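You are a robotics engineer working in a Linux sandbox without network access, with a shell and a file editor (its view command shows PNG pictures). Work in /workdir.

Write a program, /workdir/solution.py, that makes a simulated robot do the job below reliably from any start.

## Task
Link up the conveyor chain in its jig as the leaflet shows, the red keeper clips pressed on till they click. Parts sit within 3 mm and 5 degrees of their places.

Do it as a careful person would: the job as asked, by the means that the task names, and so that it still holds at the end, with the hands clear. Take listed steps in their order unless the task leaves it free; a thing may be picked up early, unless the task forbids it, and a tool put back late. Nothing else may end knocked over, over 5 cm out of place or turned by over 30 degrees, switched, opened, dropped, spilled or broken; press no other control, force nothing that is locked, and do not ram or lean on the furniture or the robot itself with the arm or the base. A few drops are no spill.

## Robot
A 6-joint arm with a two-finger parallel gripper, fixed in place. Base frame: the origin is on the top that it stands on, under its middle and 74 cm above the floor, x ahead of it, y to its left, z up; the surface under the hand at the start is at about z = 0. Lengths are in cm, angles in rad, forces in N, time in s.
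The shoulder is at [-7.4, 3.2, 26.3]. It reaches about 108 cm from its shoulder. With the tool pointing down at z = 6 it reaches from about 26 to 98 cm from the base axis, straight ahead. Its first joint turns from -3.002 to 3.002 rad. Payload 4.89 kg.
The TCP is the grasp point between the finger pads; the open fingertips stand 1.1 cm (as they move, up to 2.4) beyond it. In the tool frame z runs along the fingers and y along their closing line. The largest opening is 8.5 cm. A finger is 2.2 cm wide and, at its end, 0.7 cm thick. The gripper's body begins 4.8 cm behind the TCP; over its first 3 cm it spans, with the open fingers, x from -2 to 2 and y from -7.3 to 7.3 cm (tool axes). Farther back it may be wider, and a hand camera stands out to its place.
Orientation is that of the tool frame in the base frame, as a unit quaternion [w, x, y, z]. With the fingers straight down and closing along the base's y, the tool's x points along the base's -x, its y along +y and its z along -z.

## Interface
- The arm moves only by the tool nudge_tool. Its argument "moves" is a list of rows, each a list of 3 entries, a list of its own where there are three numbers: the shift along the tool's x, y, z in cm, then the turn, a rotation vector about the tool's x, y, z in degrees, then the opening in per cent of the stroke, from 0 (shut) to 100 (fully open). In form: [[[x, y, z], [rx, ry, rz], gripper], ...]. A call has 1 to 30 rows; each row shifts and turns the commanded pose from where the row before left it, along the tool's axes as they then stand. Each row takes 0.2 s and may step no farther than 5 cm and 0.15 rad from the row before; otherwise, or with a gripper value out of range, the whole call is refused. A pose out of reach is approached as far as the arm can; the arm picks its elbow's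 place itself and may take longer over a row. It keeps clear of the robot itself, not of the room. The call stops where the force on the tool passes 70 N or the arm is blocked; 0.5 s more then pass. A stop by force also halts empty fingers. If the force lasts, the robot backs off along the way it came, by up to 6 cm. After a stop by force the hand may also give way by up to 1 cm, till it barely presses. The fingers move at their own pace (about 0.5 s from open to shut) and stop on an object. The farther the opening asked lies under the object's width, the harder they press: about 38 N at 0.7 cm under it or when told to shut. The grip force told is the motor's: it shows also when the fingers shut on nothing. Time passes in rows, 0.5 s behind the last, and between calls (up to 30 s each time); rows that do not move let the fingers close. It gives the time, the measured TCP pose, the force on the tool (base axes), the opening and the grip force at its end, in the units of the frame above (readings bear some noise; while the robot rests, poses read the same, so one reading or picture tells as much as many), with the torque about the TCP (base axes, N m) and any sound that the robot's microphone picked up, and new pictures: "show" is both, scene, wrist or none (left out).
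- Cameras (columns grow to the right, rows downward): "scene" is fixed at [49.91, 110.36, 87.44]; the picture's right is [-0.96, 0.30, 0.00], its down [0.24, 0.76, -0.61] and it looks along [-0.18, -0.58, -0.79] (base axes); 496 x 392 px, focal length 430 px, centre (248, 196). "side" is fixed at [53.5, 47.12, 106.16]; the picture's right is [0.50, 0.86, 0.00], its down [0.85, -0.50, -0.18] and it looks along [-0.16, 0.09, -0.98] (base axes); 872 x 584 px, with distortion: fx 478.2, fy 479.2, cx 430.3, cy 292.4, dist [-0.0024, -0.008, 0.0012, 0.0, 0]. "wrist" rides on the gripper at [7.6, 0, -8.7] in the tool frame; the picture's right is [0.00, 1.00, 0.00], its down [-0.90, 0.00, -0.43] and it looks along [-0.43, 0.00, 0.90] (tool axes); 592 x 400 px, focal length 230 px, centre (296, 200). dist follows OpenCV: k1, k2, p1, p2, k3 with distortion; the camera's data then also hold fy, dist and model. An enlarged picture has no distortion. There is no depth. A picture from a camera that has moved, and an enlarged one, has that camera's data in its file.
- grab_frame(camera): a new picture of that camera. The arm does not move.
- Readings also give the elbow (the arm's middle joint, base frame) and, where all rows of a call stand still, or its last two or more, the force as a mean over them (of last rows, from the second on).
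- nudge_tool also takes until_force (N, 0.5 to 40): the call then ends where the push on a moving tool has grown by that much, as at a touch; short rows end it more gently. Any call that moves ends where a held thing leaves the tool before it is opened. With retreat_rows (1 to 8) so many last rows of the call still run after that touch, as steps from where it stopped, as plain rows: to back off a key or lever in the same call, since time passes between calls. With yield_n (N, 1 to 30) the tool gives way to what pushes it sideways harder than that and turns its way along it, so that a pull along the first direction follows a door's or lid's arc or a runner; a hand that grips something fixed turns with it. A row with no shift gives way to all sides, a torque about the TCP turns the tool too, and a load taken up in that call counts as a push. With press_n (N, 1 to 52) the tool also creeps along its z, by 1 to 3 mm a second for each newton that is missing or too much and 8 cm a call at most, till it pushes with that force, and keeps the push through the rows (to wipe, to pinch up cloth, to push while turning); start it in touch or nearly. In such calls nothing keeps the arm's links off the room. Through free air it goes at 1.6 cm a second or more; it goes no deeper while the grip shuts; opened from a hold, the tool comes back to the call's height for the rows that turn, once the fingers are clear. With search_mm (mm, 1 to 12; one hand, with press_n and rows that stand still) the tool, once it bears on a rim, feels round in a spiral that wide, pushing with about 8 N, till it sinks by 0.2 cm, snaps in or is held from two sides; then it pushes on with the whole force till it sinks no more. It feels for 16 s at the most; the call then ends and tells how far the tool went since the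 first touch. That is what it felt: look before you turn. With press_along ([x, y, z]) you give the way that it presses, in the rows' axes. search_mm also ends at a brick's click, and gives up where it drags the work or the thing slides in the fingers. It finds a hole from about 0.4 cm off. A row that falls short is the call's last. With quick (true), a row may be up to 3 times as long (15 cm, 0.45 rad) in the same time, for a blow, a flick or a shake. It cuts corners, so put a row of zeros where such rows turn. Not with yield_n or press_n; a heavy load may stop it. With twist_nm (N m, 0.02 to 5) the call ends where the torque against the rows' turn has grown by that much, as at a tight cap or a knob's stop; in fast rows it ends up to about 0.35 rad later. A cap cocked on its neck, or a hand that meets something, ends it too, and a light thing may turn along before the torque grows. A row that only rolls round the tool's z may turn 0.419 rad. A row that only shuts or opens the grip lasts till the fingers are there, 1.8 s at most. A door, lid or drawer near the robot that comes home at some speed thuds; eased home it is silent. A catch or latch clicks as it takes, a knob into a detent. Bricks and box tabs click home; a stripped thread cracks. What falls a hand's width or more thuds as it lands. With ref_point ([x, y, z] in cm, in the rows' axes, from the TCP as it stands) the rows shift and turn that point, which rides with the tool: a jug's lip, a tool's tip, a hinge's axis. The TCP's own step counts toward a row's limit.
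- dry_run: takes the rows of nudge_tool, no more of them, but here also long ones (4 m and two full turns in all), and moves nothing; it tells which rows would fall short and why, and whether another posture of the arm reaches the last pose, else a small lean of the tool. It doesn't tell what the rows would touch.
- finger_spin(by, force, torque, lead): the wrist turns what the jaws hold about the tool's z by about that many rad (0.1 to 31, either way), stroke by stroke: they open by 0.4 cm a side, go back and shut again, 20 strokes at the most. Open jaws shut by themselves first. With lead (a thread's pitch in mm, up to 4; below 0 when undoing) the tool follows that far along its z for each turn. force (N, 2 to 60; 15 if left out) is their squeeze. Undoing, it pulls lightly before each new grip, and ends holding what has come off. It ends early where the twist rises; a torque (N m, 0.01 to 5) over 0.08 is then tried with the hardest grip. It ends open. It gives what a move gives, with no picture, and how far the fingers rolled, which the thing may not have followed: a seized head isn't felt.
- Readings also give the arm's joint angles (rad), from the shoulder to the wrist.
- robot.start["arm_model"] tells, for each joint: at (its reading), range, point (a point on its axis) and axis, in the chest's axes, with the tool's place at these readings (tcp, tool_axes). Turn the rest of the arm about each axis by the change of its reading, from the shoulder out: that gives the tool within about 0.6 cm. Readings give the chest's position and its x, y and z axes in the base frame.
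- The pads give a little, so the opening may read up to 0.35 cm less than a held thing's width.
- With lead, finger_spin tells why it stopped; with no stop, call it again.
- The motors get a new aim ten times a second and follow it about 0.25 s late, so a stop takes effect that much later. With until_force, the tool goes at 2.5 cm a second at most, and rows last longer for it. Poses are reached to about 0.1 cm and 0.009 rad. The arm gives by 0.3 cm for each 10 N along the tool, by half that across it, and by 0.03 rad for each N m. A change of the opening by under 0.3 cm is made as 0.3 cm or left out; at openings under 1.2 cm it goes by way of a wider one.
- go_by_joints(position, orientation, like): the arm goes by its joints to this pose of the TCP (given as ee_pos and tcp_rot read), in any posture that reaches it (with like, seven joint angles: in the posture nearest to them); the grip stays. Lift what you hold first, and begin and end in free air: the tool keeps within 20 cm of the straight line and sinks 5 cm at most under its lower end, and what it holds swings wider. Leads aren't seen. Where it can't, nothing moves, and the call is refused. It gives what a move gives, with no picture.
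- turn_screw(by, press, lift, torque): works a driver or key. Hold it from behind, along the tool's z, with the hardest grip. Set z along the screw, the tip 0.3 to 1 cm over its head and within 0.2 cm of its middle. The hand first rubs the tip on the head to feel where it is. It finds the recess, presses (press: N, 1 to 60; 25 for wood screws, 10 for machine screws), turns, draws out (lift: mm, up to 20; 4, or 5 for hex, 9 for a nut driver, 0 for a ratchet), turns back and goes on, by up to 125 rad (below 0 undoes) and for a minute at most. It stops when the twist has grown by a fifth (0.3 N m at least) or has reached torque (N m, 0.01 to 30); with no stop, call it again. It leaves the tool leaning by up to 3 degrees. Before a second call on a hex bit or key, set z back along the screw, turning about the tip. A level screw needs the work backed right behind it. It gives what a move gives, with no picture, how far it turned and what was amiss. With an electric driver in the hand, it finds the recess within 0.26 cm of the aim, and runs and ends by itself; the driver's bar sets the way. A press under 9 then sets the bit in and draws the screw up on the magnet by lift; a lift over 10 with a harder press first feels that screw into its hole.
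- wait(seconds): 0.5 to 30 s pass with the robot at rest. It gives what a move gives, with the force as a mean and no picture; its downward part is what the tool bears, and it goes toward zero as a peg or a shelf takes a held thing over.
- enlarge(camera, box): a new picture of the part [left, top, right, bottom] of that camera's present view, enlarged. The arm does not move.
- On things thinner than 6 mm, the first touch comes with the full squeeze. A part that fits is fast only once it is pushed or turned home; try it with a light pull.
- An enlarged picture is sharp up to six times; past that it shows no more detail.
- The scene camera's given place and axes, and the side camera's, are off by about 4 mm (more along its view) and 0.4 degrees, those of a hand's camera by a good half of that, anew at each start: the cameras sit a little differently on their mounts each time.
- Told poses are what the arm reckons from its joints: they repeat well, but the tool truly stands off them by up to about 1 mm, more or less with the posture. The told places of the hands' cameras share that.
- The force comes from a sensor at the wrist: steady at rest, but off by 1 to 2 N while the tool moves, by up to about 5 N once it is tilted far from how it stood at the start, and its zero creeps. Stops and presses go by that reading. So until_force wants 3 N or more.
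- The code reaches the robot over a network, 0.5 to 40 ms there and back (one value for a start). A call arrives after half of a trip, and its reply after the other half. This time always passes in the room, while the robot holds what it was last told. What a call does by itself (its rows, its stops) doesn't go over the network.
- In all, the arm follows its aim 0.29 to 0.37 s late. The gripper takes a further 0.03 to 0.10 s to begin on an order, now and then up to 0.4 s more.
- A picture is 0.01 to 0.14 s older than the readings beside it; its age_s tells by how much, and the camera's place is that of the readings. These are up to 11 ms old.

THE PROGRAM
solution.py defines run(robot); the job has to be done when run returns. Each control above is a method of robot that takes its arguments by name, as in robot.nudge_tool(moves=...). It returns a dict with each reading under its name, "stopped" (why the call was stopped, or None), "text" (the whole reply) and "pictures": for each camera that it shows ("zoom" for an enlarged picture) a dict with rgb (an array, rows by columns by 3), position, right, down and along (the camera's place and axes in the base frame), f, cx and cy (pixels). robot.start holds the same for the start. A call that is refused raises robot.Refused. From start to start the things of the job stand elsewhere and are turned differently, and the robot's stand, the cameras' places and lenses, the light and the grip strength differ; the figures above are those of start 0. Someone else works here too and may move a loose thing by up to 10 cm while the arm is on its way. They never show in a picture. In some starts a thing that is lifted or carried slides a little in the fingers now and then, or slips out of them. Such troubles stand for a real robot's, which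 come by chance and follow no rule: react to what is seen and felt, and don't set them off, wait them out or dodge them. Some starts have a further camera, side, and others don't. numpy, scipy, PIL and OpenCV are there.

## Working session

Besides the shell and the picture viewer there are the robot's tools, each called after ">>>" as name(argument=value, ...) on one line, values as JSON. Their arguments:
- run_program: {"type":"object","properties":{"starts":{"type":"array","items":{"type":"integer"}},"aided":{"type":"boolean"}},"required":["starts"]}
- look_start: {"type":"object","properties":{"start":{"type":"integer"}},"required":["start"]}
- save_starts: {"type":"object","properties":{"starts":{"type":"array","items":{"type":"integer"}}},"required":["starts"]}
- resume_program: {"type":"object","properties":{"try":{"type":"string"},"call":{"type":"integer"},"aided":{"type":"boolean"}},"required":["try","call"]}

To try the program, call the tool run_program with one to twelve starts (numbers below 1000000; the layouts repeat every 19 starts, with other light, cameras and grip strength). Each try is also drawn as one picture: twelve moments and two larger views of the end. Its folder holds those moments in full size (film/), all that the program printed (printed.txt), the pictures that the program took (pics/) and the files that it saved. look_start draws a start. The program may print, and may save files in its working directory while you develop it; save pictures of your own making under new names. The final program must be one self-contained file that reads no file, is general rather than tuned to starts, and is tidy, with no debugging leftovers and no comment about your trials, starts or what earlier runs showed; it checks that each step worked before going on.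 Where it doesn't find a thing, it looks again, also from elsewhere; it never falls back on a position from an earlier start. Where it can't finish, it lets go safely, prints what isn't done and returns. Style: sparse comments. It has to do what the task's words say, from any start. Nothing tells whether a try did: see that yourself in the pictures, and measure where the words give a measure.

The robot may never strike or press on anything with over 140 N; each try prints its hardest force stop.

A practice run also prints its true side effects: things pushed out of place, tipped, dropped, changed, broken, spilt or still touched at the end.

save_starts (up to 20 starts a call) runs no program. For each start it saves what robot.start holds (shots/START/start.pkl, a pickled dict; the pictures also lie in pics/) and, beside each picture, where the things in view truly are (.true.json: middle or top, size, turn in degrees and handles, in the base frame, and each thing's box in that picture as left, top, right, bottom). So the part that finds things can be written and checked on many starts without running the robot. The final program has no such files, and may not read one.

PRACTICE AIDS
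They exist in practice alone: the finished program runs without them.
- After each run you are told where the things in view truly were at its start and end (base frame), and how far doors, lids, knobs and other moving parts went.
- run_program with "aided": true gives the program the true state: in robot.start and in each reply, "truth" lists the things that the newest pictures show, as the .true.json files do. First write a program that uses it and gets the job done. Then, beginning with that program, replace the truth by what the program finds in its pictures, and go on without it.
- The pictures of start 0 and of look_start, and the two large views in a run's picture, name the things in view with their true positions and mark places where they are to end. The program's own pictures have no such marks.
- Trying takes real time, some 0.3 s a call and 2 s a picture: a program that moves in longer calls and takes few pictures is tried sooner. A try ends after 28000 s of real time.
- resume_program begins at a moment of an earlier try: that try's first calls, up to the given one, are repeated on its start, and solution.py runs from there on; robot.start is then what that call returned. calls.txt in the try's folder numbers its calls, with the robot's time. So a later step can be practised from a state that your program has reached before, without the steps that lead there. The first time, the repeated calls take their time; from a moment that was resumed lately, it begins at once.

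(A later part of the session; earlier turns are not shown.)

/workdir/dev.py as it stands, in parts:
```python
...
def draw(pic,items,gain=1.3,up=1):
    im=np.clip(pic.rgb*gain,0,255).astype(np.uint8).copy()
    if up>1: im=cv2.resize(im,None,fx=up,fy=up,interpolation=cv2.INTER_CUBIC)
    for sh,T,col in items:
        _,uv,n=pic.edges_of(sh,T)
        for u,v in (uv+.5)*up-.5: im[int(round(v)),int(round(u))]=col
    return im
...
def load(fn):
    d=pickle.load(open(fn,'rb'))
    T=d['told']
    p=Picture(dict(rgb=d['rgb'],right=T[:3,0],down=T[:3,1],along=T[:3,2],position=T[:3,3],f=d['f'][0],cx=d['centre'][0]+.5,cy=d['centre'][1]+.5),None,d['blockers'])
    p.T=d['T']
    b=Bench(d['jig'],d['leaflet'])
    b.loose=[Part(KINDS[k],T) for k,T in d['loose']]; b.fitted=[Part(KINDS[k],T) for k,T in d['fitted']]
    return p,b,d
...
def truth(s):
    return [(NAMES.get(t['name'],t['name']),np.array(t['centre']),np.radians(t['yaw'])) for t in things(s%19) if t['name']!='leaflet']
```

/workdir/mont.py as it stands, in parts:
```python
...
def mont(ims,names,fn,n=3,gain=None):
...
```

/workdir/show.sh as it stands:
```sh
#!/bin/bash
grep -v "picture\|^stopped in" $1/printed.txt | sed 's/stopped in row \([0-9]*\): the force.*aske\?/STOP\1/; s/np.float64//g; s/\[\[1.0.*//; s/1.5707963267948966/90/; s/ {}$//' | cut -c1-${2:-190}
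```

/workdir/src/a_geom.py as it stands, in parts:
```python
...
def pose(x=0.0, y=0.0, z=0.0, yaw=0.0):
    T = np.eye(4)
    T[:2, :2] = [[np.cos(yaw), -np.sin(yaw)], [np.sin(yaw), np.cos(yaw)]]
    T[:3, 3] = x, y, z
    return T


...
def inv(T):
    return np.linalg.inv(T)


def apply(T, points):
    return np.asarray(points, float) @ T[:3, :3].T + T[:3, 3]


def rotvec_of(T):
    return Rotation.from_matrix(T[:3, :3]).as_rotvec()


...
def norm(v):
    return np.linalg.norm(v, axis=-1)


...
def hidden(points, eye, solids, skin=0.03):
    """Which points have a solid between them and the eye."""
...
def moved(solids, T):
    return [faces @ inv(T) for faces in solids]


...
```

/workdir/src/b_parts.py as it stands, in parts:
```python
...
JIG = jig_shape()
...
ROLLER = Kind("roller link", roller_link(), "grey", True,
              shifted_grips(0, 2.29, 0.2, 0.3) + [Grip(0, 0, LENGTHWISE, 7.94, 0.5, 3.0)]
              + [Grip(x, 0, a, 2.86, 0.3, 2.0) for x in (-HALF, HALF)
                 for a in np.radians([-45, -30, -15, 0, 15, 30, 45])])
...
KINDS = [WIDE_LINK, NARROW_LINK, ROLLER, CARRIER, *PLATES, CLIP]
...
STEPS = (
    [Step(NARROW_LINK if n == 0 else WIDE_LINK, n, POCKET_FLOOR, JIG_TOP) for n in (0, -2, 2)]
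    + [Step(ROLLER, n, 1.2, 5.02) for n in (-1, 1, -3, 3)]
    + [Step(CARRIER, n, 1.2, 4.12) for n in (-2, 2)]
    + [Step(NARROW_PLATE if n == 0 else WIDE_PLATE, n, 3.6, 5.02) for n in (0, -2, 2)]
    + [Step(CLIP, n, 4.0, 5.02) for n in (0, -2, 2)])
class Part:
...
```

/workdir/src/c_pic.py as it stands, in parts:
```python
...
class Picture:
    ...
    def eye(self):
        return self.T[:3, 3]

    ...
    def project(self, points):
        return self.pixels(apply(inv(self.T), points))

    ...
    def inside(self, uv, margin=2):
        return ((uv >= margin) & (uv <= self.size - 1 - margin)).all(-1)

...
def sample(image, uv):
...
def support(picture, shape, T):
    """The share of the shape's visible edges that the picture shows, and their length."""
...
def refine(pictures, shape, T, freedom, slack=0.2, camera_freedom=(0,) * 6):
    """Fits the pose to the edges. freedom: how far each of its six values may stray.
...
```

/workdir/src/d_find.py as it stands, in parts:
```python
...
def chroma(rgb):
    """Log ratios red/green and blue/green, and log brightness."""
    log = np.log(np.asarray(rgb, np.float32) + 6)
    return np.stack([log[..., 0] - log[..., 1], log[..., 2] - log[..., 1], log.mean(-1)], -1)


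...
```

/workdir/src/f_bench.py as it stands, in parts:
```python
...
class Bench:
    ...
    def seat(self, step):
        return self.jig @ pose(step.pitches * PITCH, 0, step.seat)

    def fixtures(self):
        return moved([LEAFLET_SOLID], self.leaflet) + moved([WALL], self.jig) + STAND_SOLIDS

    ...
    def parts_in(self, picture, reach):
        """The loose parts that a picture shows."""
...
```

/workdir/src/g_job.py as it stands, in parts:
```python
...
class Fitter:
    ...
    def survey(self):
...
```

```bash
cd /workdir && ls runs runs/014_start12 | head -120; ./show.sh runs/014_start12 200 | grep -v "call \|lined up\|down \|search" | head -150; cat t12.py; cat t9.py; cat fake.py
```

```text
runs:
002_start3
003_start12
004_start12
005_start12
006_start12
007_start12
008_start12
009_start12
010_start10
010_start2
010_start5
011_start12
011_start4
012_start12
013_start12
014_start12
014_start8

runs/014_start12:
calls.txt
film
film.png
p001_cal.pkl
p002_cal.pkl
p003_cal.pkl
p004_cal.pkl
p005_cal.pkl
p006_cal.pkl
p007_survey.pkl
p008_survey.pkl
p009_survey.pkl
p010_survey.pkl
p011_survey.pkl
p012_survey.pkl
p013_pick.pkl
p014_sight.pkl
p015_sight.pkl
p016_sight.pkl
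p017_check.pkl
p018_pick.pkl
p019_sight.pkl
p020_sight.pkl
p021_sight.pkl
p022_check.pkl
p023_pick.pkl
p024_pick.pkl
p025_pick.pkl
p026_sight.pkl
p027_sight.pkl
p028_sight.pkl
p029_check.pkl
p030_pick.pkl
p031_sight.pkl
p032_sight.pkl
p033_sight.pkl
p034_check.pkl
p035_pick.pkl
p036_sight.pkl
p037_sight.pkl
p038_sight.pkl
p039_check.pkl
p040_pick.pkl
p041_sight.pkl
p042_sight.pkl
p043_sight.pkl
p044_check.pkl
p045_pick.pkl
p046_sight.pkl
p047_sight.pkl
p048_sight.pkl
p049_check.pkl
p050_pick.pkl
p051_pick.pkl
p052_sight.pkl
p053_sight.pkl
p054_sight.pkl
p055_check.pkl
p056_pick.pkl
p057_pick.pkl
p058_sight.pkl
p059_sight.pkl
p060_sight.pkl
p061_check.pkl
p062_pick.pkl
p063_sight.pkl
p064_sight.pkl
p065_sight.pkl
p066_check.pkl
p067_pick.pkl
p068_sight.pkl
p069_sight.pkl
p070_sight.pkl
p071_check.pkl
p072_pick.pkl
p073_sight.pkl
p074_sight.pkl
p075_sight.pkl
p076_check.pkl
p077_pick.pkl
p078_sight.pkl
p079_sight.pkl
p080_sight.pkl
p081_check.pkl
p082_pick.pkl
p083_sight.pkl
p084_sight.pkl
p085_sight.pkl
p086_check.pkl
p087_pick.pkl
p088_pick.pkl
p089_sight.pkl
p090_sight.pkl
p091_sight.pkl
p092_check.pkl
pics
printed.txt
solution.py
[  7|  18] calibrated [ 54.994 -12.588   0.008] 0.038 [ 0.054  0.053 -0.011] [0.182 0.003 0.123] [0.69, 0.75, 0.72, 0.72, 0.8, 0.78]
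[ 14|  69] survey [('vee carrier', [35.0, 4.4]), ('wide pin link', [27.3, -0.6]), ('roller link', [59.6, -28.8]), ('narrow pin link', [33.4, -36.3]), ('wide side plate', [65.4, 1.0]), ('roller link', 
[ 14|  69] ===== narrow pin link 0
[ 15|  76] pick narrow pin link [ 33.535 -36.318   2.058] -3.601 Grip(x=0, y=0, yaw=90, width=5.87, height=0.9, cost=0) cost 0.0 open 7.47 direct True lean 0.0
[ 18|  80]   before grip [ 0.012 -0.005  0.065]
[ 19|  81]   gripped 5.85 30.5 off [ 0.002 -0.005  0.075] [-0.5, 0.3, 1.1]
[ 22|  86]   in hand [ 0.01  -0.035 -0.046] [-0.158 -0.149  0.297] share 0.503
[ 22|  86]   jig error [-0.013 -0.019  0.   ] share (0.6329392547590943, 18.84)
[ 27|  94]   in hand [-0.009  0.013 -0.01 ] [-0.011  0.013 -0.062] share 0.499
[ 27|  94]   jig error [0.008 0.016 0.   ] share (0.6087724736515836, 18.72)
[ 32| 102]   in hand [-0.011  0.011  0.045] [ 0.278 -0.354  0.261] share 0.504
[ 32| 102]   jig error [0.01  0.015 0.   ] share (0.5729146414639331, 18.72)
[ 37| 106] ===== wide pin link -2
[ 38| 109] pick wide pin link [ 38.867 -23.441   2.058] -160.126 Grip(x=0, y=0, yaw=90, width=5.87, height=0.9, cost=0) cost 0.0 open 7.47 direct True lean 0.0
[ 41| 112]   before grip [-0.003 -0.01   0.095]
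[ 42| 113]   gripped 5.85 30.0 off [-0.016 -0.016  0.105] [-0.4, 0.6, 1.0]
[ 45| 118]   in hand [ 0.009  0.05  -0.148] [-0.067 -0.518  0.284] share 0.496
[ 45| 118]   jig error [-0.002  0.029  0.   ] share (0.6276649183265844, 28.2)
[ 51| 128]   in hand [0.005 0.019 0.053] [-0.269  0.127  0.132] share 0.492
[ 51| 128]   jig error [-0.024  0.043  0.   ] share (0.6444082101518666, 27.959999999999997)
[ 58| 133]   in hand [ 0.002 -0.021 -0.001] [ 0.028 -0.147  0.074] share 0.51
[ 58| 133]   jig error [-0.017  0.036  0.   ] share (0.6375857529324995, 28.08)
[ 65| 138] ===== wide pin link 2
[ 66| 140] not where it was wide pin link [ 38.869 -23.41    2.058]
[ 67| 144] pick wide pin link [27.305 -0.586  2.058] 67.552 Grip(x=0, y=0, yaw=90, width=5.87, height=0.9, cost=0) cost 3.047 open 7.47 direct False lean 20.0
[ 70| 148]   before grip [-0.02   0.021 -0.001]
[ 71| 148]   gripped 5.85 29.9 off [-0.03   0.03   0.016] [-2.3, 0.5, -0.5]
[ 74| 154]   parked [ 37.485 -34.728   0.008] dz 0.066
[ 77| 159] pick wide pin link [ 36.904 -33.653   2.058] 22.865 Grip(x=0, y=0, yaw=90, width=5.87, height=0.9, cost=0) cost 0.0 open 7.47 direct True lean 0.0
[ 80| 162]   before grip [0.009 0.051 0.115]
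[ 81| 162]   gripped 5.85 30.0 off [-0.001  0.055  0.135] [0.3, 0.5, 1.2]
[ 84| 167]   in hand [-0.005 -0.01  -0.131] [-0.062 -0.106  0.266] share 0.556
[ 84| 167]   jig error [0.006 0.003 0.   ] share (0.5566492763115884, 22.919999999999998)
[ 92| 175]   in hand [0.045 0.001 0.038] [ 0.078 -2.102 -0.01 ] share 0.561
[ 92| 175]   jig error [ 0.003 -0.001  0.   ] share (0.6128510664714873, 23.279999999999998)
[ 96| 180]   in hand [ 0.024 -0.032 -0.034] [ 0.014 -0.131 -0.032] share 0.569
[ 96| 180]   jig error [-0.011 -0.001  0.   ] share (0.5708323680711084, 22.2)
[104| 197] ===== roller link -1
[105| 200] pick roller link [ 59.56  -28.778   1.208] -67.458 Grip(x=(0.0), y=0, yaw=0.0, width=2.29, height=0.2, cost=(0.0)) cost 0.0 open 3.89 direct True lean 0.0
[108| 203]   before grip [-0.02  -0.003 -0.068]
[109| 205]   gripped 2.28 31.1 off [-0.024 -0.012 -0.028] [-0.7, -0.7, 1.5]
[112| 210]   in hand [-0.021 -0.005  0.013] [ 0.393  0.064 -0.076] share 0.449
[112| 210]   jig error [-0.01   0.006  0.   ] share (0.5469118060966482, 49.32)
[120| 223]   in hand [ 0.042  0.04  -0.03 ] [ 0.161  0.1   -0.024] share 0.458
[120| 223]   jig error [-0.008  0.069  0.   ] share (0.4574089532512756, 48.48)
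[126| 251]   in hand [-0.021 -0.03   0.025] [0.173 0.008 0.021] share 0.463
[126| 251]   jig error [ 0.013 -0.003  0.   ] share (0.5030396963000111, 51.12)
[131| 259] ===== roller link 1
[132| 262] pick roller link [82.699 -7.949  1.208] -29.36 Grip(x=(0.0), y=0, yaw=0.0, width=2.29, height=0.2, cost=(0.0)) cost 0.001 open 3.89 direct True lean 0.0
[135| 266]   before grip [-0.017 -0.01  -0.018]
[136| 267]   gripped 2.24 30.1 off [-0.026  0.007  0.022] [-0.1, 0.7, 0.8]
[139| 271]   in hand [ 0.043  0.009 -0.026] [-0.004 -0.287 -0.073] share 0.472
[139| 272]   jig error [0.009 0.024 0.   ] share (0.6722348841405213, 41.76)
[147| 307]   in hand [ 0.017 -0.015  0.028] [-0.044 -0.292  0.015] share 0.437
[147| 307]   jig error [-0.045  0.042  0.   ] share (0.6122464740726367, 40.559999999999995)
[153| 342]   in hand [-0.043 -0.01  -0.019] [ 0.029  0.183 -0.077] share 0.44
[153| 342]   jig error [-0.038  0.02   0.   ] share (0.6450478215761959, 45.839999999999996)
[161| 352] ===== roller link -3
[162| 356] pick roller link [ 68.911 -42.158   1.208] 45.117 Grip(x=(0.0), y=0, yaw=0.0, width=2.29, height=0.2, cost=(0.0)) cost 0.001 open 3.89 direct True lean 0.0
[165| 359]   before grip [ 0.019  0.006 -0.058]
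[166| 360]   gripped 2.24 29.7 off [ 0.005  0.006 -0.008] [-0.5, 0.8, 1.9]
[169| 367]   in hand [ 0.006 -0.026  0.033] [ 0.089  0.046 -0.072] share 0.49
[169| 367]   jig error [0.004 0.024 0.   ] share (0.7473924900749288, 25.919999999999998)
[176| 386]   in hand [-0.018  0.017  0.012] [-0.023  0.083 -0.106] share 0.487
[176| 386]   jig error [-0.009  0.024  0.   ] share (0.7536322741681223, 27.0)
[184| 405]   in hand [-0.011 -0.002 -0.015] [-0.056 -0.13  -0.01 ] share 0.47
[184| 405]   jig error [-0.024  0.033  0.   ] share (0.7659172003334037, 26.88)
[189| 414] ===== roller link 3
[190| 418] pick roller link [ 88.956 -28.645   1.208] 74.741 Grip(x=(0.0), y=0, yaw=0.0, width=2.29, height=0.2, cost=(0.0)) cost 0.001 open 3.89 direct True lean 0.0
[193| 421]   before grip [-0.049 -0.028 -0.038]
[194| 422]   gripped 2.28 29.7 off [-0.042 -0.016 -0.008] [-1.4, 0.6, 1.5]
[197| 428]   in hand [ 0.058 -0.016  0.047] [ 0.063 -0.106 -0.156] share 0.472
[197| 428]   jig error [0.003 0.021 0.   ] share (0.7050411857342019, 47.16)
[205| 443]   in hand [-0.009 -0.    -0.034] [-0.044 -0.092  0.025] share 0.46
[205| 443]   jig error [-0.049  0.03   0.   ] share (0.680271491519138, 45.6)
[210| 460]   in hand [ 0.011 -0.    -0.003] [-0.103  0.075  0.014] share 0.491
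[210| 460]   jig error [-0.035  0.01   0.   ] share (0.7040729952306741, 45.839999999999996)
[215| 468] ===== vee carrier -2
[216| 471] not where it was vee carrier [ 79.678 -28.198   1.208]
[217| 472] pick vee carrier [ 85.187 -23.206   1.208] -79.07 Grip(x=0, y=3.5, yaw=90, width=4.8, height=0.5, cost=0.0) cost 0.001 open 6.4 direct True lean 0.0
[220| 475]   before grip [ 0.007 -0.039  0.026]
[221| 476]   gripped 4.79 30.5 off [ 0.007 -0.039  0.026] [-0.7, 0.0, 0.4]
[224| 482]   in hand [ 0.096  0.051 -0.112] [ 0.002 -0.451  0.228] share 0.636
[224| 482]   jig error [-0.05   0.023  0.   ] share (0.4969290281149341, 189.95999999999998)
[232| 501]   in hand [ 0.005 -0.003 -0.053] [ 0.037 -0.676  0.026] share 0.645
[232| 501]   jig error [-0.036  0.013  0.   ] share (0.48552787554692545, 188.04)
[238| 515]   in hand [-0.035 -0.001  0.001] [-0.02   0.224  0.058] share 0.622
[238| 516]   jig error [-0.041  0.01   0.   ] share (0.48404640004715416, 188.64)
[246| 529] ===== vee carrier 2
[247| 534] pick vee carrier [34.971  4.446  1.208] 0.043 Grip(x=0, y=3.5, yaw=90, width=4.8, height=0.5, cost=0.0) cost 2.629 open 6.4 direct False lean 12.0
[250| 537]   before grip [0.011 0.001 0.048]
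[251| 538]   gripped 4.79 29.6 off [0.009 0.011 0.058] [-1.1, 0.7, 4.3]
[254| 549]   parked [ 34.225 -36.031   0.008] dz 0.054
[257| 555] pick vee carrier [ 36.981 -33.649   1.208] -48.816 Grip(x=0, y=3.5, yaw=90, width=4.8, height=0.5, cost=0.0) cost 0.0 open 6.4 direct True lean 0.0
[260| 559]   before grip [-0.01  -0.035  0.056]
[261| 561]   gripped 4.79 32.6 off [-0.003 -0.027  0.086] [-0.4, 0.1, 0.8]
[264| 568]   in hand [ 0.104  0.078 -0.14 ] [ 0.029 -0.019  0.093] share 0.619
[264| 568]   jig error [-0.055  0.     0.   ] share (0.4549761610329775, 187.44)
[272| 581]   in hand [ 0.034 -0.031 -0.009] [ 0.101  0.14  -0.072] share 0.665
[272| 582]   jig error [0.002 0.022 0.   ] share (0.44547631627025935, 190.2)
[278| 596]   in hand [-0.016  0.038 -0.024] [ 0.03  -0.134 -0.033] share 0.652
[278| 596]   jig error [ 0.    -0.004  0.   ] share (0.4559234176800971, 190.2)
[286| 609] ===== narrow side plate 0
[287| 618] pick narrow side plate [54.849  0.076  1.408] 1.87 Grip(x=(0.0), y=0, yaw=0.0, width=2.29, height=0.05, cost=(0.0)) cost 0.0 open 2.99 direct True lean 0.0
[290| 623]   before grip [ 0.02  -0.037 -0.108]
[291| 624]   gripped 2.28 32.1 off [ 0.02  -0.027 -0.058] [-0.5, 0.3, 2.2]
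[294| 627]   in hand [-0.066 -0.012  0.078] [ 0.242 -0.153 -0.013] share 0.579
[294| 628]   jig error [-0.016  0.016  0.   ] share (0.6208709142175258, 51.6)
[302| 640]   in hand [-0.02  -0.011  0.027] [ 0.16   0.263 -0.034] share 0.575
[302| 640]   jig error [-0.022  0.039  0.   ] share (0.5173418912220316, 53.879999999999995)
[310| 671]   in hand [-0.017  0.013  0.006] [ 0.195 -0.275 -0.221] share 0.566
[310| 671]   jig error [-0.019  0.042  0.   ] share (0.4748068744229802, 51.96)
[317| 690] ===== wide side plate -2
[318| 694] pick wide side plate [44.519  0.992  1.408] 0.05 Grip(x=(0.0), y=1.225, yaw=0.0, width=4.74, height=0.05, cost=(0.0)) cost 0.0 open 5.44 direct True lean 0.0
[321| 698]   before grip [ 0.011 -0.042 -0.186]
[322| 699]   gripped 4.73 32.2 off [ 0.021 -0.012 -0.066] [-1.5, 0.8, 5.5]
[325| 704]   in hand [-0.039  0.005  0.061] [-0.152 -0.153  0.143] share 0.56
[325| 704]   jig error [-0.026  0.054  0.   ] share (0.4051513808010168, 73.56)
[333| 721]   in hand [ 0.018 -0.022  0.021] [-0.076  0.183 -0.045] share 0.544
[333| 721]   jig error [-0.055  0.009  0.   ] share (0.4217191350129069, 74.39999999999999)
[339| 747]   in hand [-0.018 -0.01   0.008] [-0.085  0.035 -0.073] share 0.558
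[339| 747]   jig error [-0.04   0.015  0.   ] share (0.43034069121891644, 72.0)
[345| 756] ===== wide side plate 2
[346| 767] pick wide side plate [65.5    0.953  1.408] -0.025 Grip(x=(0.0), y=1.225, yaw=0.0, width=4.74, height=0.05, cost=(0.0)) cost 0.001 open 5.44 direct True lean 0.0
[349| 773]   before grip [ 0.04  -0.023 -0.156]
[350| 775]   gripped 4.73 32.9 off [ 0.05  -0.073 -0.046] [-0.7, -0.8, 3.8]
[353| 779]   in hand [-0.051 -0.064  0.06 ] [-0.326 -0.118 -0.069] share 0.58
[353| 780]   jig error [0.013 0.006 0.   ] share (0.4059967842929756, 75.11999999999999)
[358| 795]   in hand [0.003 0.031 0.015] [-0.115 -0.15   0.077] share 0.589
[358| 795]   jig error [-0.034  0.014  0.   ] share (0.44750023422499063, 73.56)
[363| 809]   in hand [ 0.017  0.002 -0.024] [-0.129 -0.042 -0.096] share 0.587
[363| 810]   jig error [-0.058  0.     0.   ] share (0.4577653062265424, 74.64)
[368| 818] ===== keeper clip 0
[369| 821] pick keeper clip [ 58.589 -19.312   0.458] 65.722 Grip(x=(0.0), y=0, yaw=0.0, width=1.77, height=0.2, cost=(0.0)) cost 0.001 open 3.37 direct True lean 0.0
[372| 825]   before grip [-0.067 -0.042  0.066]
[373| 826]   gripped 1.8 31.0 off [-0.067 -0.042  0.066] [-0.5, 0.9, 0.2]
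[376| 832]   in hand [ 0.073 -0.031 -0.037] [ 0.034 -0.489 -0.406] share 0.549
[376| 833]   jig error [-0.058  0.008  0.   ] share (0.5177968547086012, 81.0)
[381| 849]   in hand [ 0.049  0.024 -0.009] [-0.044 -0.254  0.007] share 0.538
[381| 849]   jig error [-0.03   0.021  0.   ] share (0.5238377288381183, 95.16)
[387| 864]   in hand [-0.002 -0.025 -0.008] [-0.04  -0.141  0.015] share 0.576
[387| 864]   jig error [-0.073  0.007  0.   ] share (0.5129338081908196, 89.88)
[393| 875] ===== keeper clip -2
[394| 878] pick keeper clip [ 48.147 -23.232   0.458] 54.571 Grip(x=(0.0), y=0, yaw=0.0, width=1.77, height=0.2, cost=(0.0)) cost 0.0 open 3.37 direct True lean 0.0
[397| 881]   before grip [-0.021 -0.018  0.056]
[398| 882]   gripped 1.77 32.6 off [-0.021 -0.018  0.046] [-0.4, 0.0, 0.9]
[401| 888]   in hand [ 0.058 -0.015 -0.06 ] [ 0.075 -0.328  0.024] share 0.562
[401| 888]   jig error [-0.073  0.007  0.   ] share (0.47388631431248435, 119.03999999999999)
[408| 906]   in hand [0.001 0.013 0.022] [-0.004 -0.133 -0.007] share 0.542
[408| 907]   jig error [-0.015  0.032  0.   ] share (0.490623965618209, 117.36)
exec(open('dev.py').read())
ims=[]
for f in sorted(glob.glob('runs/014_start8/p*survey.pkl')):
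    p,b,d=load(f); c=np.array([35.5,-.9,0]); uv=p.project(c)
    if p.inside(uv):
        out=[]
        for kind in KINDS:
            if kind.colour!='grey': continue
            T,sh=locate(p,kind.shape,pose(*c)@pose(*-kind.shape.middle[:2]),1.5,np.pi,[1,1,0,0,0,.3],.25,2)
            out.append(f'{kind.name} {sh:.2f} {evidence(p,kind.shape,T):.1f}')
        print(f,p.scale(c),out)
        u,v=uv.astype(int); ims.append(cv2.resize(p.rgb[max(v-50,0):v+50,max(u-50,0):u+50],None,fx=4,fy=4,interpolation=cv2.INTER_CUBIC).clip(0,255))
mont(ims,range(9),'tmp/a.png',4)
exec(open('dev.py').read())
for s in 2,5,10:
  tr=truth(s)
  for f in sorted(glob.glob(f'runs/010_start{s}/p*survey.pkl')):
    p,b,d=load(f); t=time.time(); parts=b.parts_in(p); print(f,round(time.time()-t,1),len(parts))
    for q in parts:
        n,c,y=min(tr,key=lambda t:norm(t[1][:2]-q.centre[:2]))
        e=norm(c[:2]-q.centre[:2]); dy=np.degrees(wrap(yaw_of(q.T)-y,np.pi if q.kind.symmetric else 2*np.pi))
        ok=n==q.kind.name and e<.5 and abs(dy)<5
        if not ok or q.share<.6: print('   ','ok ' if ok else 'BAD',q.kind.name,'/',n,f'e {e:.2f} dy {dy:.0f} share {q.share:.2f} ev {q.quality:.1f} scale {p.scale(q.centre):.1f}',p.project(q.centre).round())
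exec(open('/workdir/dev.py').read())
class Fake:
    """moves without a simulator, to check the planner"""
    class Refused(Exception): pass
    def __init__(s,n):
        s.start=pickle.load(open(f'/workdir/shots/{n}/start.pkl','rb')); s.now=dict(s.start)
        w,x,y,z=s.now['tcp_rot']; s.T=turned(Rotation.from_quat([x,y,z,w]).as_rotvec(),s.now['ee_pos']); s.rows=0
    def nudge_tool(s,moves,**k):
        assert len(moves)<=30
        for d,r,g in moves:
            assert norm(np.array(d))<5 and norm(np.radians(r))<.15,(d,r)
            s.T=s.T@turned(np.radians(r),d); s.rows+=1
        x,y,z,w=Rotation.from_matrix(s.T[:3,:3]).as_quat()
        s.now=dict(s.now,ee_pos=s.T[:3,3].tolist(),tcp_rot=[w,x,y,z],width=g*.0855,stopped=None)
        return s.now
```

```bash
cd /workdir && cat mont.py && cat > t13.py <<'EOF'
exec(open('dev.py').read())
ims=[]
for n in '023','050','087':
    p,b,d=load(f'runs/014_start12/p{n}_pick.pkl')
    ims.append(draw(p,[(q.kind.shape,q.T,(0,255,0)) for q in b.loose]))
    print(n,[(q.kind.name,q.centre[:2].round(1).tolist()) for q in b.loose])
    print('  found',[(q.kind.name,q.centre[:2].round(1).tolist()) for q in b.parts_in(p,16)])
mont(ims,range(9),'tmp/a.png',2)
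print(truth(12))
EOF
python t13.py; tail -c 3500 runs/014_start12/printed.txt
```

```text
import sys,pickle,numpy as np
from PIL import Image,ImageDraw
def mont(ims,names,fn,n=3,gain=None):
    w=max(i.shape[1] for i in ims);h=max(i.shape[0] for i in ims)
    W=Image.new('RGB',(w*min(n,len(ims)),h*((len(ims)+n-1)//n)))
    for i,(a,nm) in enumerate(zip(ims,names)):
        if a.ndim==2: a=np.dstack([a]*3)
        if gain: a=np.clip(a.astype(float)*gain,0,255)
        im=Image.fromarray(a.astype(np.uint8)); ImageDraw.Draw(im).text((3,3),str(nm),fill=(255,0,0))
        W.paste(im,((i%n)*w,(i//n)*h))
    W.save(fn)
023 [('vee carrier', [35.0, 4.4]), ('wide pin link', [27.3, -0.6]), ('roller link', [59.6, -28.8]), ('wide side plate', [65.4, 1.0]), ('roller link', [68.9, -42.3]), ('keeper clip', [68.6, -29.3]), ('vee carrier', [79.7, -28.3]), ('roller link', [89.0, -28.7]), ('roller link', [82.8, -8.2]), ('keeper clip', [48.1, -23.3]), ('keeper clip', [58.6, -19.4]), ('wide side plate', [44.5, 1.0]), ('narrow side plate', [54.8, 0.1]), ('wide pin link', [38.9, -23.4])]
  found [('keeper clip', [48.2, -23.2])]
050 [('vee carrier', [35.0, 4.4]), ('wide side plate', [65.4, 1.0]), ('wide side plate', [44.5, 1.0]), ('narrow side plate', [54.8, 0.1]), ('keeper clip', [68.7, -29.2]), ('keeper clip', [48.1, -23.3]), ('keeper clip', [58.6, -19.3]), ('vee carrier', [79.7, -28.2])]
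  found [('keeper clip', [68.6, -29.2]), ('vee carrier', [85.2, -23.2])]
087 [('keeper clip', [58.6, -19.3]), ('wide side plate', [44.5, 1.0]), ('keeper clip', [68.7, -29.2]), ('keeper clip', [48.2, -23.3])]
  found [('keeper clip', [68.7, -29.2])]
[('wide pin link', array([ 38.9, -23.4,   2.1]), np.float64(-2.792526803190927)), ('wide side plate', array([44.5,  1. ,  1.4]), np.float64(0.0)), ('narrow pin link', array([ 33.6, -36.2,   2.1]), np.float64(3.07177948351002)), ('narrow side plate', array([54.8,  0.1,  1.4]), np.float64(0.03490658503988659)), ('wide pin link', array([27.3, -0.6,  2.1]), np.float64(1.1868238913561442)), ('wide side plate', array([65.5,  1. ,  1.4]), np.float64(0.0)), ('roller link', array([82.7, -7.9,  1.2]), np.float64(-0.5235987755982988)), ('roller link', array([ 59.6, -28.7,   1.2]), np.float64(-1.1693705988362009)), ('roller link', array([ 89. , -28.6,   1.2]), np.float64(-1.8325957145940461)), ('roller link', array([ 69. , -42.1,   1.2]), np.float64(-2.356194490192345)), ('vee carrier', array([35. ,  4.5,  1.2]), np.float64(0.0)), ('vee carrier', array([ 79.7, -28.1,   1.2]), np.float64(-1.6231562043547265)), ('keeper clip', array([ 58.6, -19.3,   0.5]), np.float64(1.1344640137963142)), ('keeper clip', array([ 48.2, -23.2,   0.5]), np.float64(0.9599310885968813)), ('keeper clip', array([ 68.6, -29.1,   0.5]), np.float64(-0.4886921905584123))]
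40]   search [ 0.042 -0.06   0.166] [ 0.216 -0.149 -0.029] [-1.0, 0.7, 1.5] ['stopped in row 3: it sank and bears again, or is held from two sides; the commanded pose is now the measured one']
[423| 946]    call 15 {'until_force': 28} t 1004.5 hand [ 44.77 -12.61   6.72] F [-0.6  1.2  2.1] w 1.77 stopped in row 12: the force on the tool changed by as much as was ask {'heard': 'snap'}
[425| 949]    picture 86 check
[425| 949] ===== keeper clip 2
[426| 951]    picture 87 pick
[426| 952] not where it was keeper clip [ 58.592 -19.312   0.458]
[427| 954]    picture 88 pick
[427| 955] pick keeper clip [ 68.65  -29.214   0.458] -27.372 Grip(x=np.float64(0.0), y=0, yaw=0.0, width=1.77, height=0.2, cost=np.float64(0.0)) cost 0.0 open 3.37 direct True lean 0.0
[429| 957]    call 20 {'until_force': 5} t 1019.7 hand [ 68.7  -29.18   3.13] F [-0.3  0.3  0.9] w 3.32  {}
[430| 958]    call 5 {'until_force': 3.5} t 1021.3 hand [ 68.59 -29.25   2.71] F [-0.6  0.4  0.3] w 3.32  {}
[430| 958]   before grip [-0.036 -0.06   0.066]
[431| 959]   gripped 1.8 32.5 off [-0.036 -0.06   0.056] [-0.6, 0.4, 0.5]
[434| 964]    picture 89 sight
[434| 964]   in hand [-0.006 -0.032 -0.059] [ 0.055 -0.689 -0.08 ] share 0.588
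[434| 964]   jig error [-0.063 -0.015  0.   ] share (0.48110889915753197, 119.52)
[436| 966]   lined up [-0.184 -0.121] [-0.164 -0.096  1.497]
[437| 969]    call 12 {'until_force': 5} t 1031.8 hand [ 64.97 -12.65   7.6 ] F [-0.3  0.5  0.9] w 1.8 stopped in row 7: the force on the tool changed by as much as was aske {}
[437| 969]   down [-0.148 -0.086  0.897]
[438| 977]    call 3 {'press_n': 8, 'search_mm': 3} t 1035.5 hand [ 65.09 -12.59   6.85] F [-0.6  1.   2.2] w 1.8 stopped in row 3: it sank and bears again, or is held from two sides;  {}
[438| 977]   search [-0.017 -0.037  0.147] [-0.174 -0.459  0.113] [-0.6, 1.0, 2.2] ['stopped in row 3: it sank and bears again, or is held from two sides; the commanded pose is now the measured one']
[439| 979]    picture 90 sight
[439| 979]   in hand [ 0.029  0.017 -0.027] [ 0.04  -0.197 -0.083] share 0.601
[439| 980]   jig error [-0.055 -0.012  0.   ] share (0.4473384142537926, 125.52)
[443| 983]   lined up [-0.009  0.14 ] [-0.019  0.142  1.47 ]
[444| 986]    call 12 {'until_force': 5} t 1043.3 hand [ 65.12 -12.48   7.53] F [-0.2 -0.3  0.6] w 1.77 stopped in row 7: the force on the tool changed by as much as was aske {}
[444| 986]   down [0.017 0.087 0.8  ]
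[445|1002]    call 3 {'press_n': 8, 'search_mm': 3} t 1050.3 hand [ 65.3  -12.55   6.82] F [-1.5  0.1  1.3] w 1.8 stopped in row 3: it sank and bears again, or is held from two sides;  {}
[445|1002]   search [0.17  0.022 0.09 ] [-0.017  0.26   0.486] [-1.5, 0.1, 1.3] ['stopped in row 3: it sank and bears again, or is held from two sides; the commanded pose is now the measured one']
[446|1005]    picture 91 sight
[446|1005]   in hand [-0.027  0.019  0.047] [ 0.069 -0.44  -0.047] share 0.558
[446|1005]   jig error [-0.015  0.012  0.   ] share (0.5512730604717752, 118.8)
[451|1009]   lined up [ 0. -0.] [-0.036 -0.089  1.287]
[452|1013]    call 11 {'until_force': 5} t 1060.1 hand [ 65.25 -12.59   6.83] F [-0.4  0.7  1.9] w 1.8 stopped in row 11: the force on the tool changed by as much as was ask {}
[452|1013]   down [ 0.059 -0.029  0.147]
[453|1019]    call 15 {'until_force': 28} t 1063.5 hand [ 65.26 -12.56   6.71] F [-1.   0.9  2.1] w 1.77 stopped in row 14: the force on the tool changed by as much as was ask {'heard': 'snap'}
[455|1021]    picture 92 check
```

View /workdir/tmp/a.png

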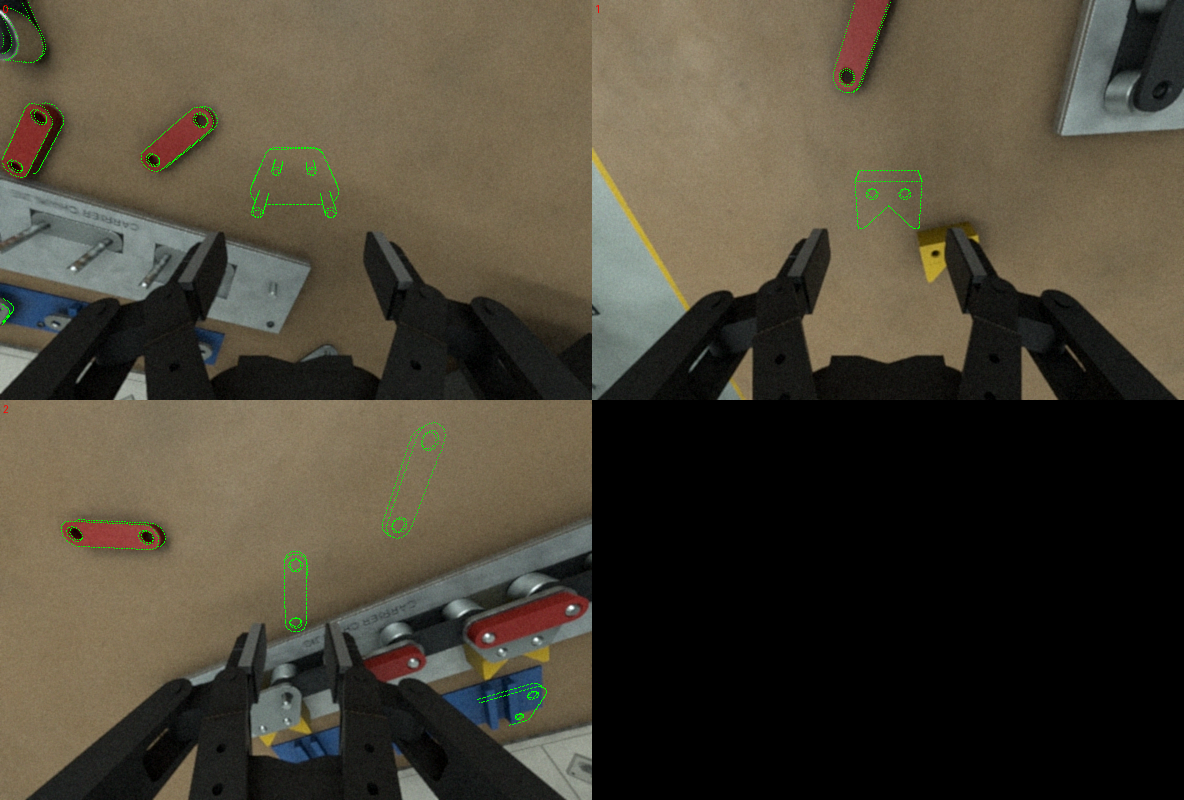

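```bash
cd /workdir && cat > t14.py <<'EOF'
exec(open('dev.py').read())
def chk(p,b,part,others):
    q=copy(p); q.blockers=p.blockers+[s for o in others for s in o.solids]+moved(JIG.solids,b.jig)*(part.T[2,3]>1.0)
    T=refine([q],part.kind.shape,part.T,[.3,.3,.3,.05,.05,.05],.2)
    d=inv(part.T)@T
    return d[:3,3],np.degrees(rotvec_of(d)),support(q,part.kind.shape,T)
for run in '014_start12','011_start4':
  for f in sorted(glob.glob(f'runs/{run}/p*check.pkl')):
    p,b,d=load(f); part=b.fitted[-1]
    t,r,s=chk(p,b,part,b.fitted[:-1])
    n=len(b.fitted); neg=''
    pit=STEPS[n-1].pitches
    for st in STEPS[n:]:
        if abs(st.pitches-pit)<=1:
            t2,r2,s2=chk(p,b,Part(st.kind,b.seat(st)),b.fitted); neg+=f' | {st.kind.name[:10]} {s2[0]:.2f} d{norm(t2):.2f}'
            if len(neg)>50: break
    print(f[-15:-10],part.kind.name[:12].ljust(12),t.round(2),r.round(1),f'{s[0]:.2f} {s[1]:.0f}',neg)
EOF
python t14.py
```

```text
Traceback (most recent call last):
  File "/workdir/t14.py", line 10, in <module>
    t,r,s=chk(p,b,part,b.fitted[:-1])
          ~~~^^^^^^^^^^^^^^^^^^^^^^^^
  File "/workdir/t14.py", line 3, in chk
    q=copy(p); q.blockers=p.blockers+[s for o in others for s in o.solids]+moved(JIG.solids,b.jig)*(part.T[2,3]>1.0)
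                                                                           ~~~~~~~~~~~~~~~~~~~~~~~^^~~~~~~~~~~~~~~~~
TypeError: can't multiply sequence by non-int of type 'numpy.bool'
```

```bash
cd /workdir && sed -i 's/\*(part.T\[2,3\]>1.0)/*int(part.T[2,3]>1.0)/' t14.py && python t14.py
```

```text
/p017 narrow pin l [ 0.02 -0.01  0.09] [-1.2 -0.1 -0. ] 0.62 47  | roller lin 0.08 d0.09 | roller lin 0.08 d0.13 | narrow sid 0.21 d0.24
/p022 wide pin lin [-0.03  0.01  0.02] [ 0.4 -0.2 -0.4] 0.61 64  | roller lin 0.07 d0.07 | roller lin 0.09 d0.14 | vee carrie 0.17 d0.18
/p029 wide pin lin [-0.08 -0.01 -0.03] [ 0.4  0.  -0.2] 0.71 69  | roller lin 0.04 d0.03 | roller lin 0.04 d0.08 | vee carrie 0.08 d0.14
/p034 roller link  [ 0.05 -0.02  0.02] [ 0.  -0.  -0.2] 0.58 61  | vee carrie 0.07 d0.16 | narrow sid 0.36 d0.29 | wide side  0.29 d0.33
/p039 roller link  [ 0.01 -0.02  0.01] [0.  0.2 0.3] 0.56 62  | vee carrie 0.09 d0.22 | narrow sid 0.29 d0.32 | wide side  0.34 d0.28
/p044 roller link  [-0.06  0.04  0.03] [ 0.1  0.1 -0. ] 0.55 64  | vee carrie 0.17 d0.20 | wide side  0.26 d0.17 | keeper cli 0.26 d0.19
/p049 roller link  [0.03 0.02 0.01] [-0.1 -0.   0.3] 0.59 65  | vee carrie 0.06 d0.16 | wide side  0.31 d0.20 | keeper cli 0.21 d0.18
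/p055 vee carrier  [-0.06 -0.03 -0.1 ] [ 0.  -0.1 -0.4] 0.79 29  | wide side  0.25 d0.21 | keeper cli 0.16 d0.13
/p061 vee carrier  [ 0.01 -0.04 -0.13] [ 0.1 -0.1 -0.2] 0.80 29  | wide side  0.26 d0.16 | keeper cli 0.28 d0.11
/p066 narrow side  [-0.04 -0.03 -0.13] [ 0.4 -1.1 -0.2] 0.64 34  | keeper cli 0.21 d0.39
/p071 wide side pl [-0.08  0.01  0.02] [-0.2  0.2 -0.1] 0.69 43  | keeper cli 0.20 d0.06
/p076 wide side pl [-0.12 -0.01  0.04] [-0.2  0.2 -0.2] 0.68 43  | keeper cli 0.18 d0.12
/p081 keeper clip  [0.01 0.   0.03] [ 0.2 -0.2  0. ] 0.78 30 
/p086 keeper clip  [-0.02 -0.01  0.03] [ 0.2 -0.2 -0. ] 0.79 30 
/p092 keeper clip  [ 0.03 -0.01  0.07] [ 0.1 -0.1  0.1] 0.77 30 
/p015 narrow pin l [-0.03  0.04  0.06] [ 0.9 -0.1 -0.1] 0.61 47  | roller lin 0.07 d0.11 | roller lin 0.06 d0.17 | narrow sid 0.07 d0.17
/p018 wide pin lin [0.01 0.   0.03] [ 0.4 -0.  -0.2] 0.63 64  | roller lin 0.07 d0.07 | roller lin 0.06 d0.10 | vee carrie 0.17 d0.18
/p021 wide pin lin [ 0.07 -0.04  0.02] [-0.1 -0.1 -0.1] 0.71 69  | roller lin 0.05 d0.12 | roller lin 0.03 d0.21 | vee carrie 0.07 d0.07
/p024 roller link  [0.04 0.04 0.07] [0.  0.  0.2] 0.63 62  | vee carrie 0.07 d0.14 | narrow sid 0.47 d0.40 | wide side  0.30 d0.20
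/p027 roller link  [-0.01  0.04  0.06] [ 0.   0.1 -0.2] 0.59 62  | vee carrie 0.13 d0.18 | narrow sid 0.35 d0.26 | wide side  0.40 d0.27
/p030 roller link  [0.04 0.05 0.03] [ 0.2 -0.1  0.2] 0.58 63  | vee carrie 0.15 d0.24 | wide side  0.34 d0.30 | keeper cli 0.28 d0.16
/p033 roller link  [0.01 0.01 0.05] [-0.   0.1 -0. ] 0.64 65  | vee carrie 0.06 d0.24 | wide side  0.30 d0.23 | keeper cli 0.24 d0.10
/p036 vee carrier  [ 0.09 -0.01 -0.12] [ 0.8 -0.2 -0.2] 0.69 38  | wide side  0.36 d0.19 | keeper cli 0.26 d0.08
/p039 vee carrier  [-0.03  0.03 -0.05] [ 0.1 -0.  -0. ] 0.82 30  | wide side  0.36 d0.18 | keeper cli 0.19 d0.32
/p042 narrow side  [-0.04  0.04  0.05] [-1.6  0.2  0. ] 0.60 37  | keeper cli 0.21 d0.33
/p045 wide side pl [0.1  0.03 0.06] [-0.3  0.4 -0.1] 0.71 42  | keeper cli 0.20 d0.26
/p048 wide side pl [0.   0.01 0.06] [-0.2  0.4 -0.1] 0.73 44  | keeper cli 0.20 d0.13
/p051 keeper clip  [0.06 0.05 0.23] [ 0.5  0.2 -0.1] 0.73 30 
/p054 keeper clip  [0.07 0.04 0.1 ] [ 0.8  0.1 -0. ] 0.80 31 
/p057 keeper clip  [0.02 0.04 0.08] [ 0.5  0.1 -0.1] 0.82 30 
```

```bash
cd /workdir && cat > t15.py <<'EOF'
exec(open('dev.py').read())
K={k.name:k for k in KINDS}
for run in '010_start2','010_start5','010_start10','011_start4','011_start12','014_start8':
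  s=int(run.split('start')[1]); out={}
  for f in sorted(glob.glob(f'runs/{run}/p*survey.pkl')):
    p,b,d=load(f)
    red, blue, light = np.moveaxis(chroma(p.rgb), -1, 0)
    top = (red - blue > 0.2) & (red > 0.02) & (red < 0.4) & (blue > -0.6) & (light > 3.8)
    ref=np.median(light[top])
    for n,c,y in truth(s):
        k=K[n]
        if k.colour!='grey': continue
        T=pose(*c,y)@pose(*-k.shape.middle)
        z=2.4 if k is ROLLER else .4
        pts=apply(T,[(x,0,z) for x in (-1,0,1)]); uv=p.project(pts)
        if not p.inside(uv).all() or hidden(pts,p.eye,p.blockers+b.fixtures(),-.3).any() or norm(c[:2]-p.eye[:2])>42: continue
        out.setdefault(n,[]).append(np.median(sample(light,uv))-ref)
  print(run,{n:(round(float(min(v)),2),round(float(max(v)),2)) for n,v in out.items()})
EOF
python t15.py; cat t6.py
```

```text
010_start2 {'wide pin link': (0.37, 0.69), 'wide side plate': (0.05, 0.58), 'narrow side plate': (0.04, 0.2), 'roller link': (-0.81, -0.2)}
010_start5 {'wide pin link': (0.28, 0.75), 'wide side plate': (0.05, 0.72), 'narrow side plate': (0.07, 0.66), 'narrow pin link': (0.4, 0.4), 'roller link': (-0.88, -0.29)}
010_start10 {'wide pin link': (0.23, 0.59), 'wide side plate': (0.12, 0.36), 'narrow side plate': (0.12, 0.32), 'narrow pin link': (0.15, 0.59), 'roller link': (-0.73, -0.38)}
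011_start4 {'wide side plate': (0.11, 0.36), 'narrow pin link': (0.16, 0.16), 'narrow side plate': (0.14, 0.32), 'wide pin link': (-0.11, 0.69), 'roller link': (-0.7, -0.19)}
011_start12 {'wide pin link': (0.17, 0.79), 'wide side plate': (0.05, 0.59), 'narrow pin link': (0.55, 0.65), 'narrow side plate': (0.05, 0.31), 'roller link': (-0.84, -0.12)}
014_start8 {'wide pin link': (0.09, 0.41), 'wide side plate': (0.06, 0.36), 'narrow side plate': (0.04, 0.36), 'narrow pin link': (0.17, 0.17), 'roller link': (-0.8, -0.14)}
exec(open('fake.py').read())
print(len(hand_points(3,1.2)),len(hand_points(3,.35)))
for s in range(19):
    r=Fake(s); j=Fitter(r); t=time.time(); j.find_jig(); j.arm.set_opening(0)
    res=[]
    vf=j.view_from
    def spy(*a):
        ok=vf(*a); res.append(ok and round(float(j.arm.posture(j.arm.hand)[1]),1)); return False
    j.view_from=spy
    try: j.calibrate()
    except ValueError: pass
    j.survey()
    print(s,res,r.rows,round(time.time()-t,1))
```

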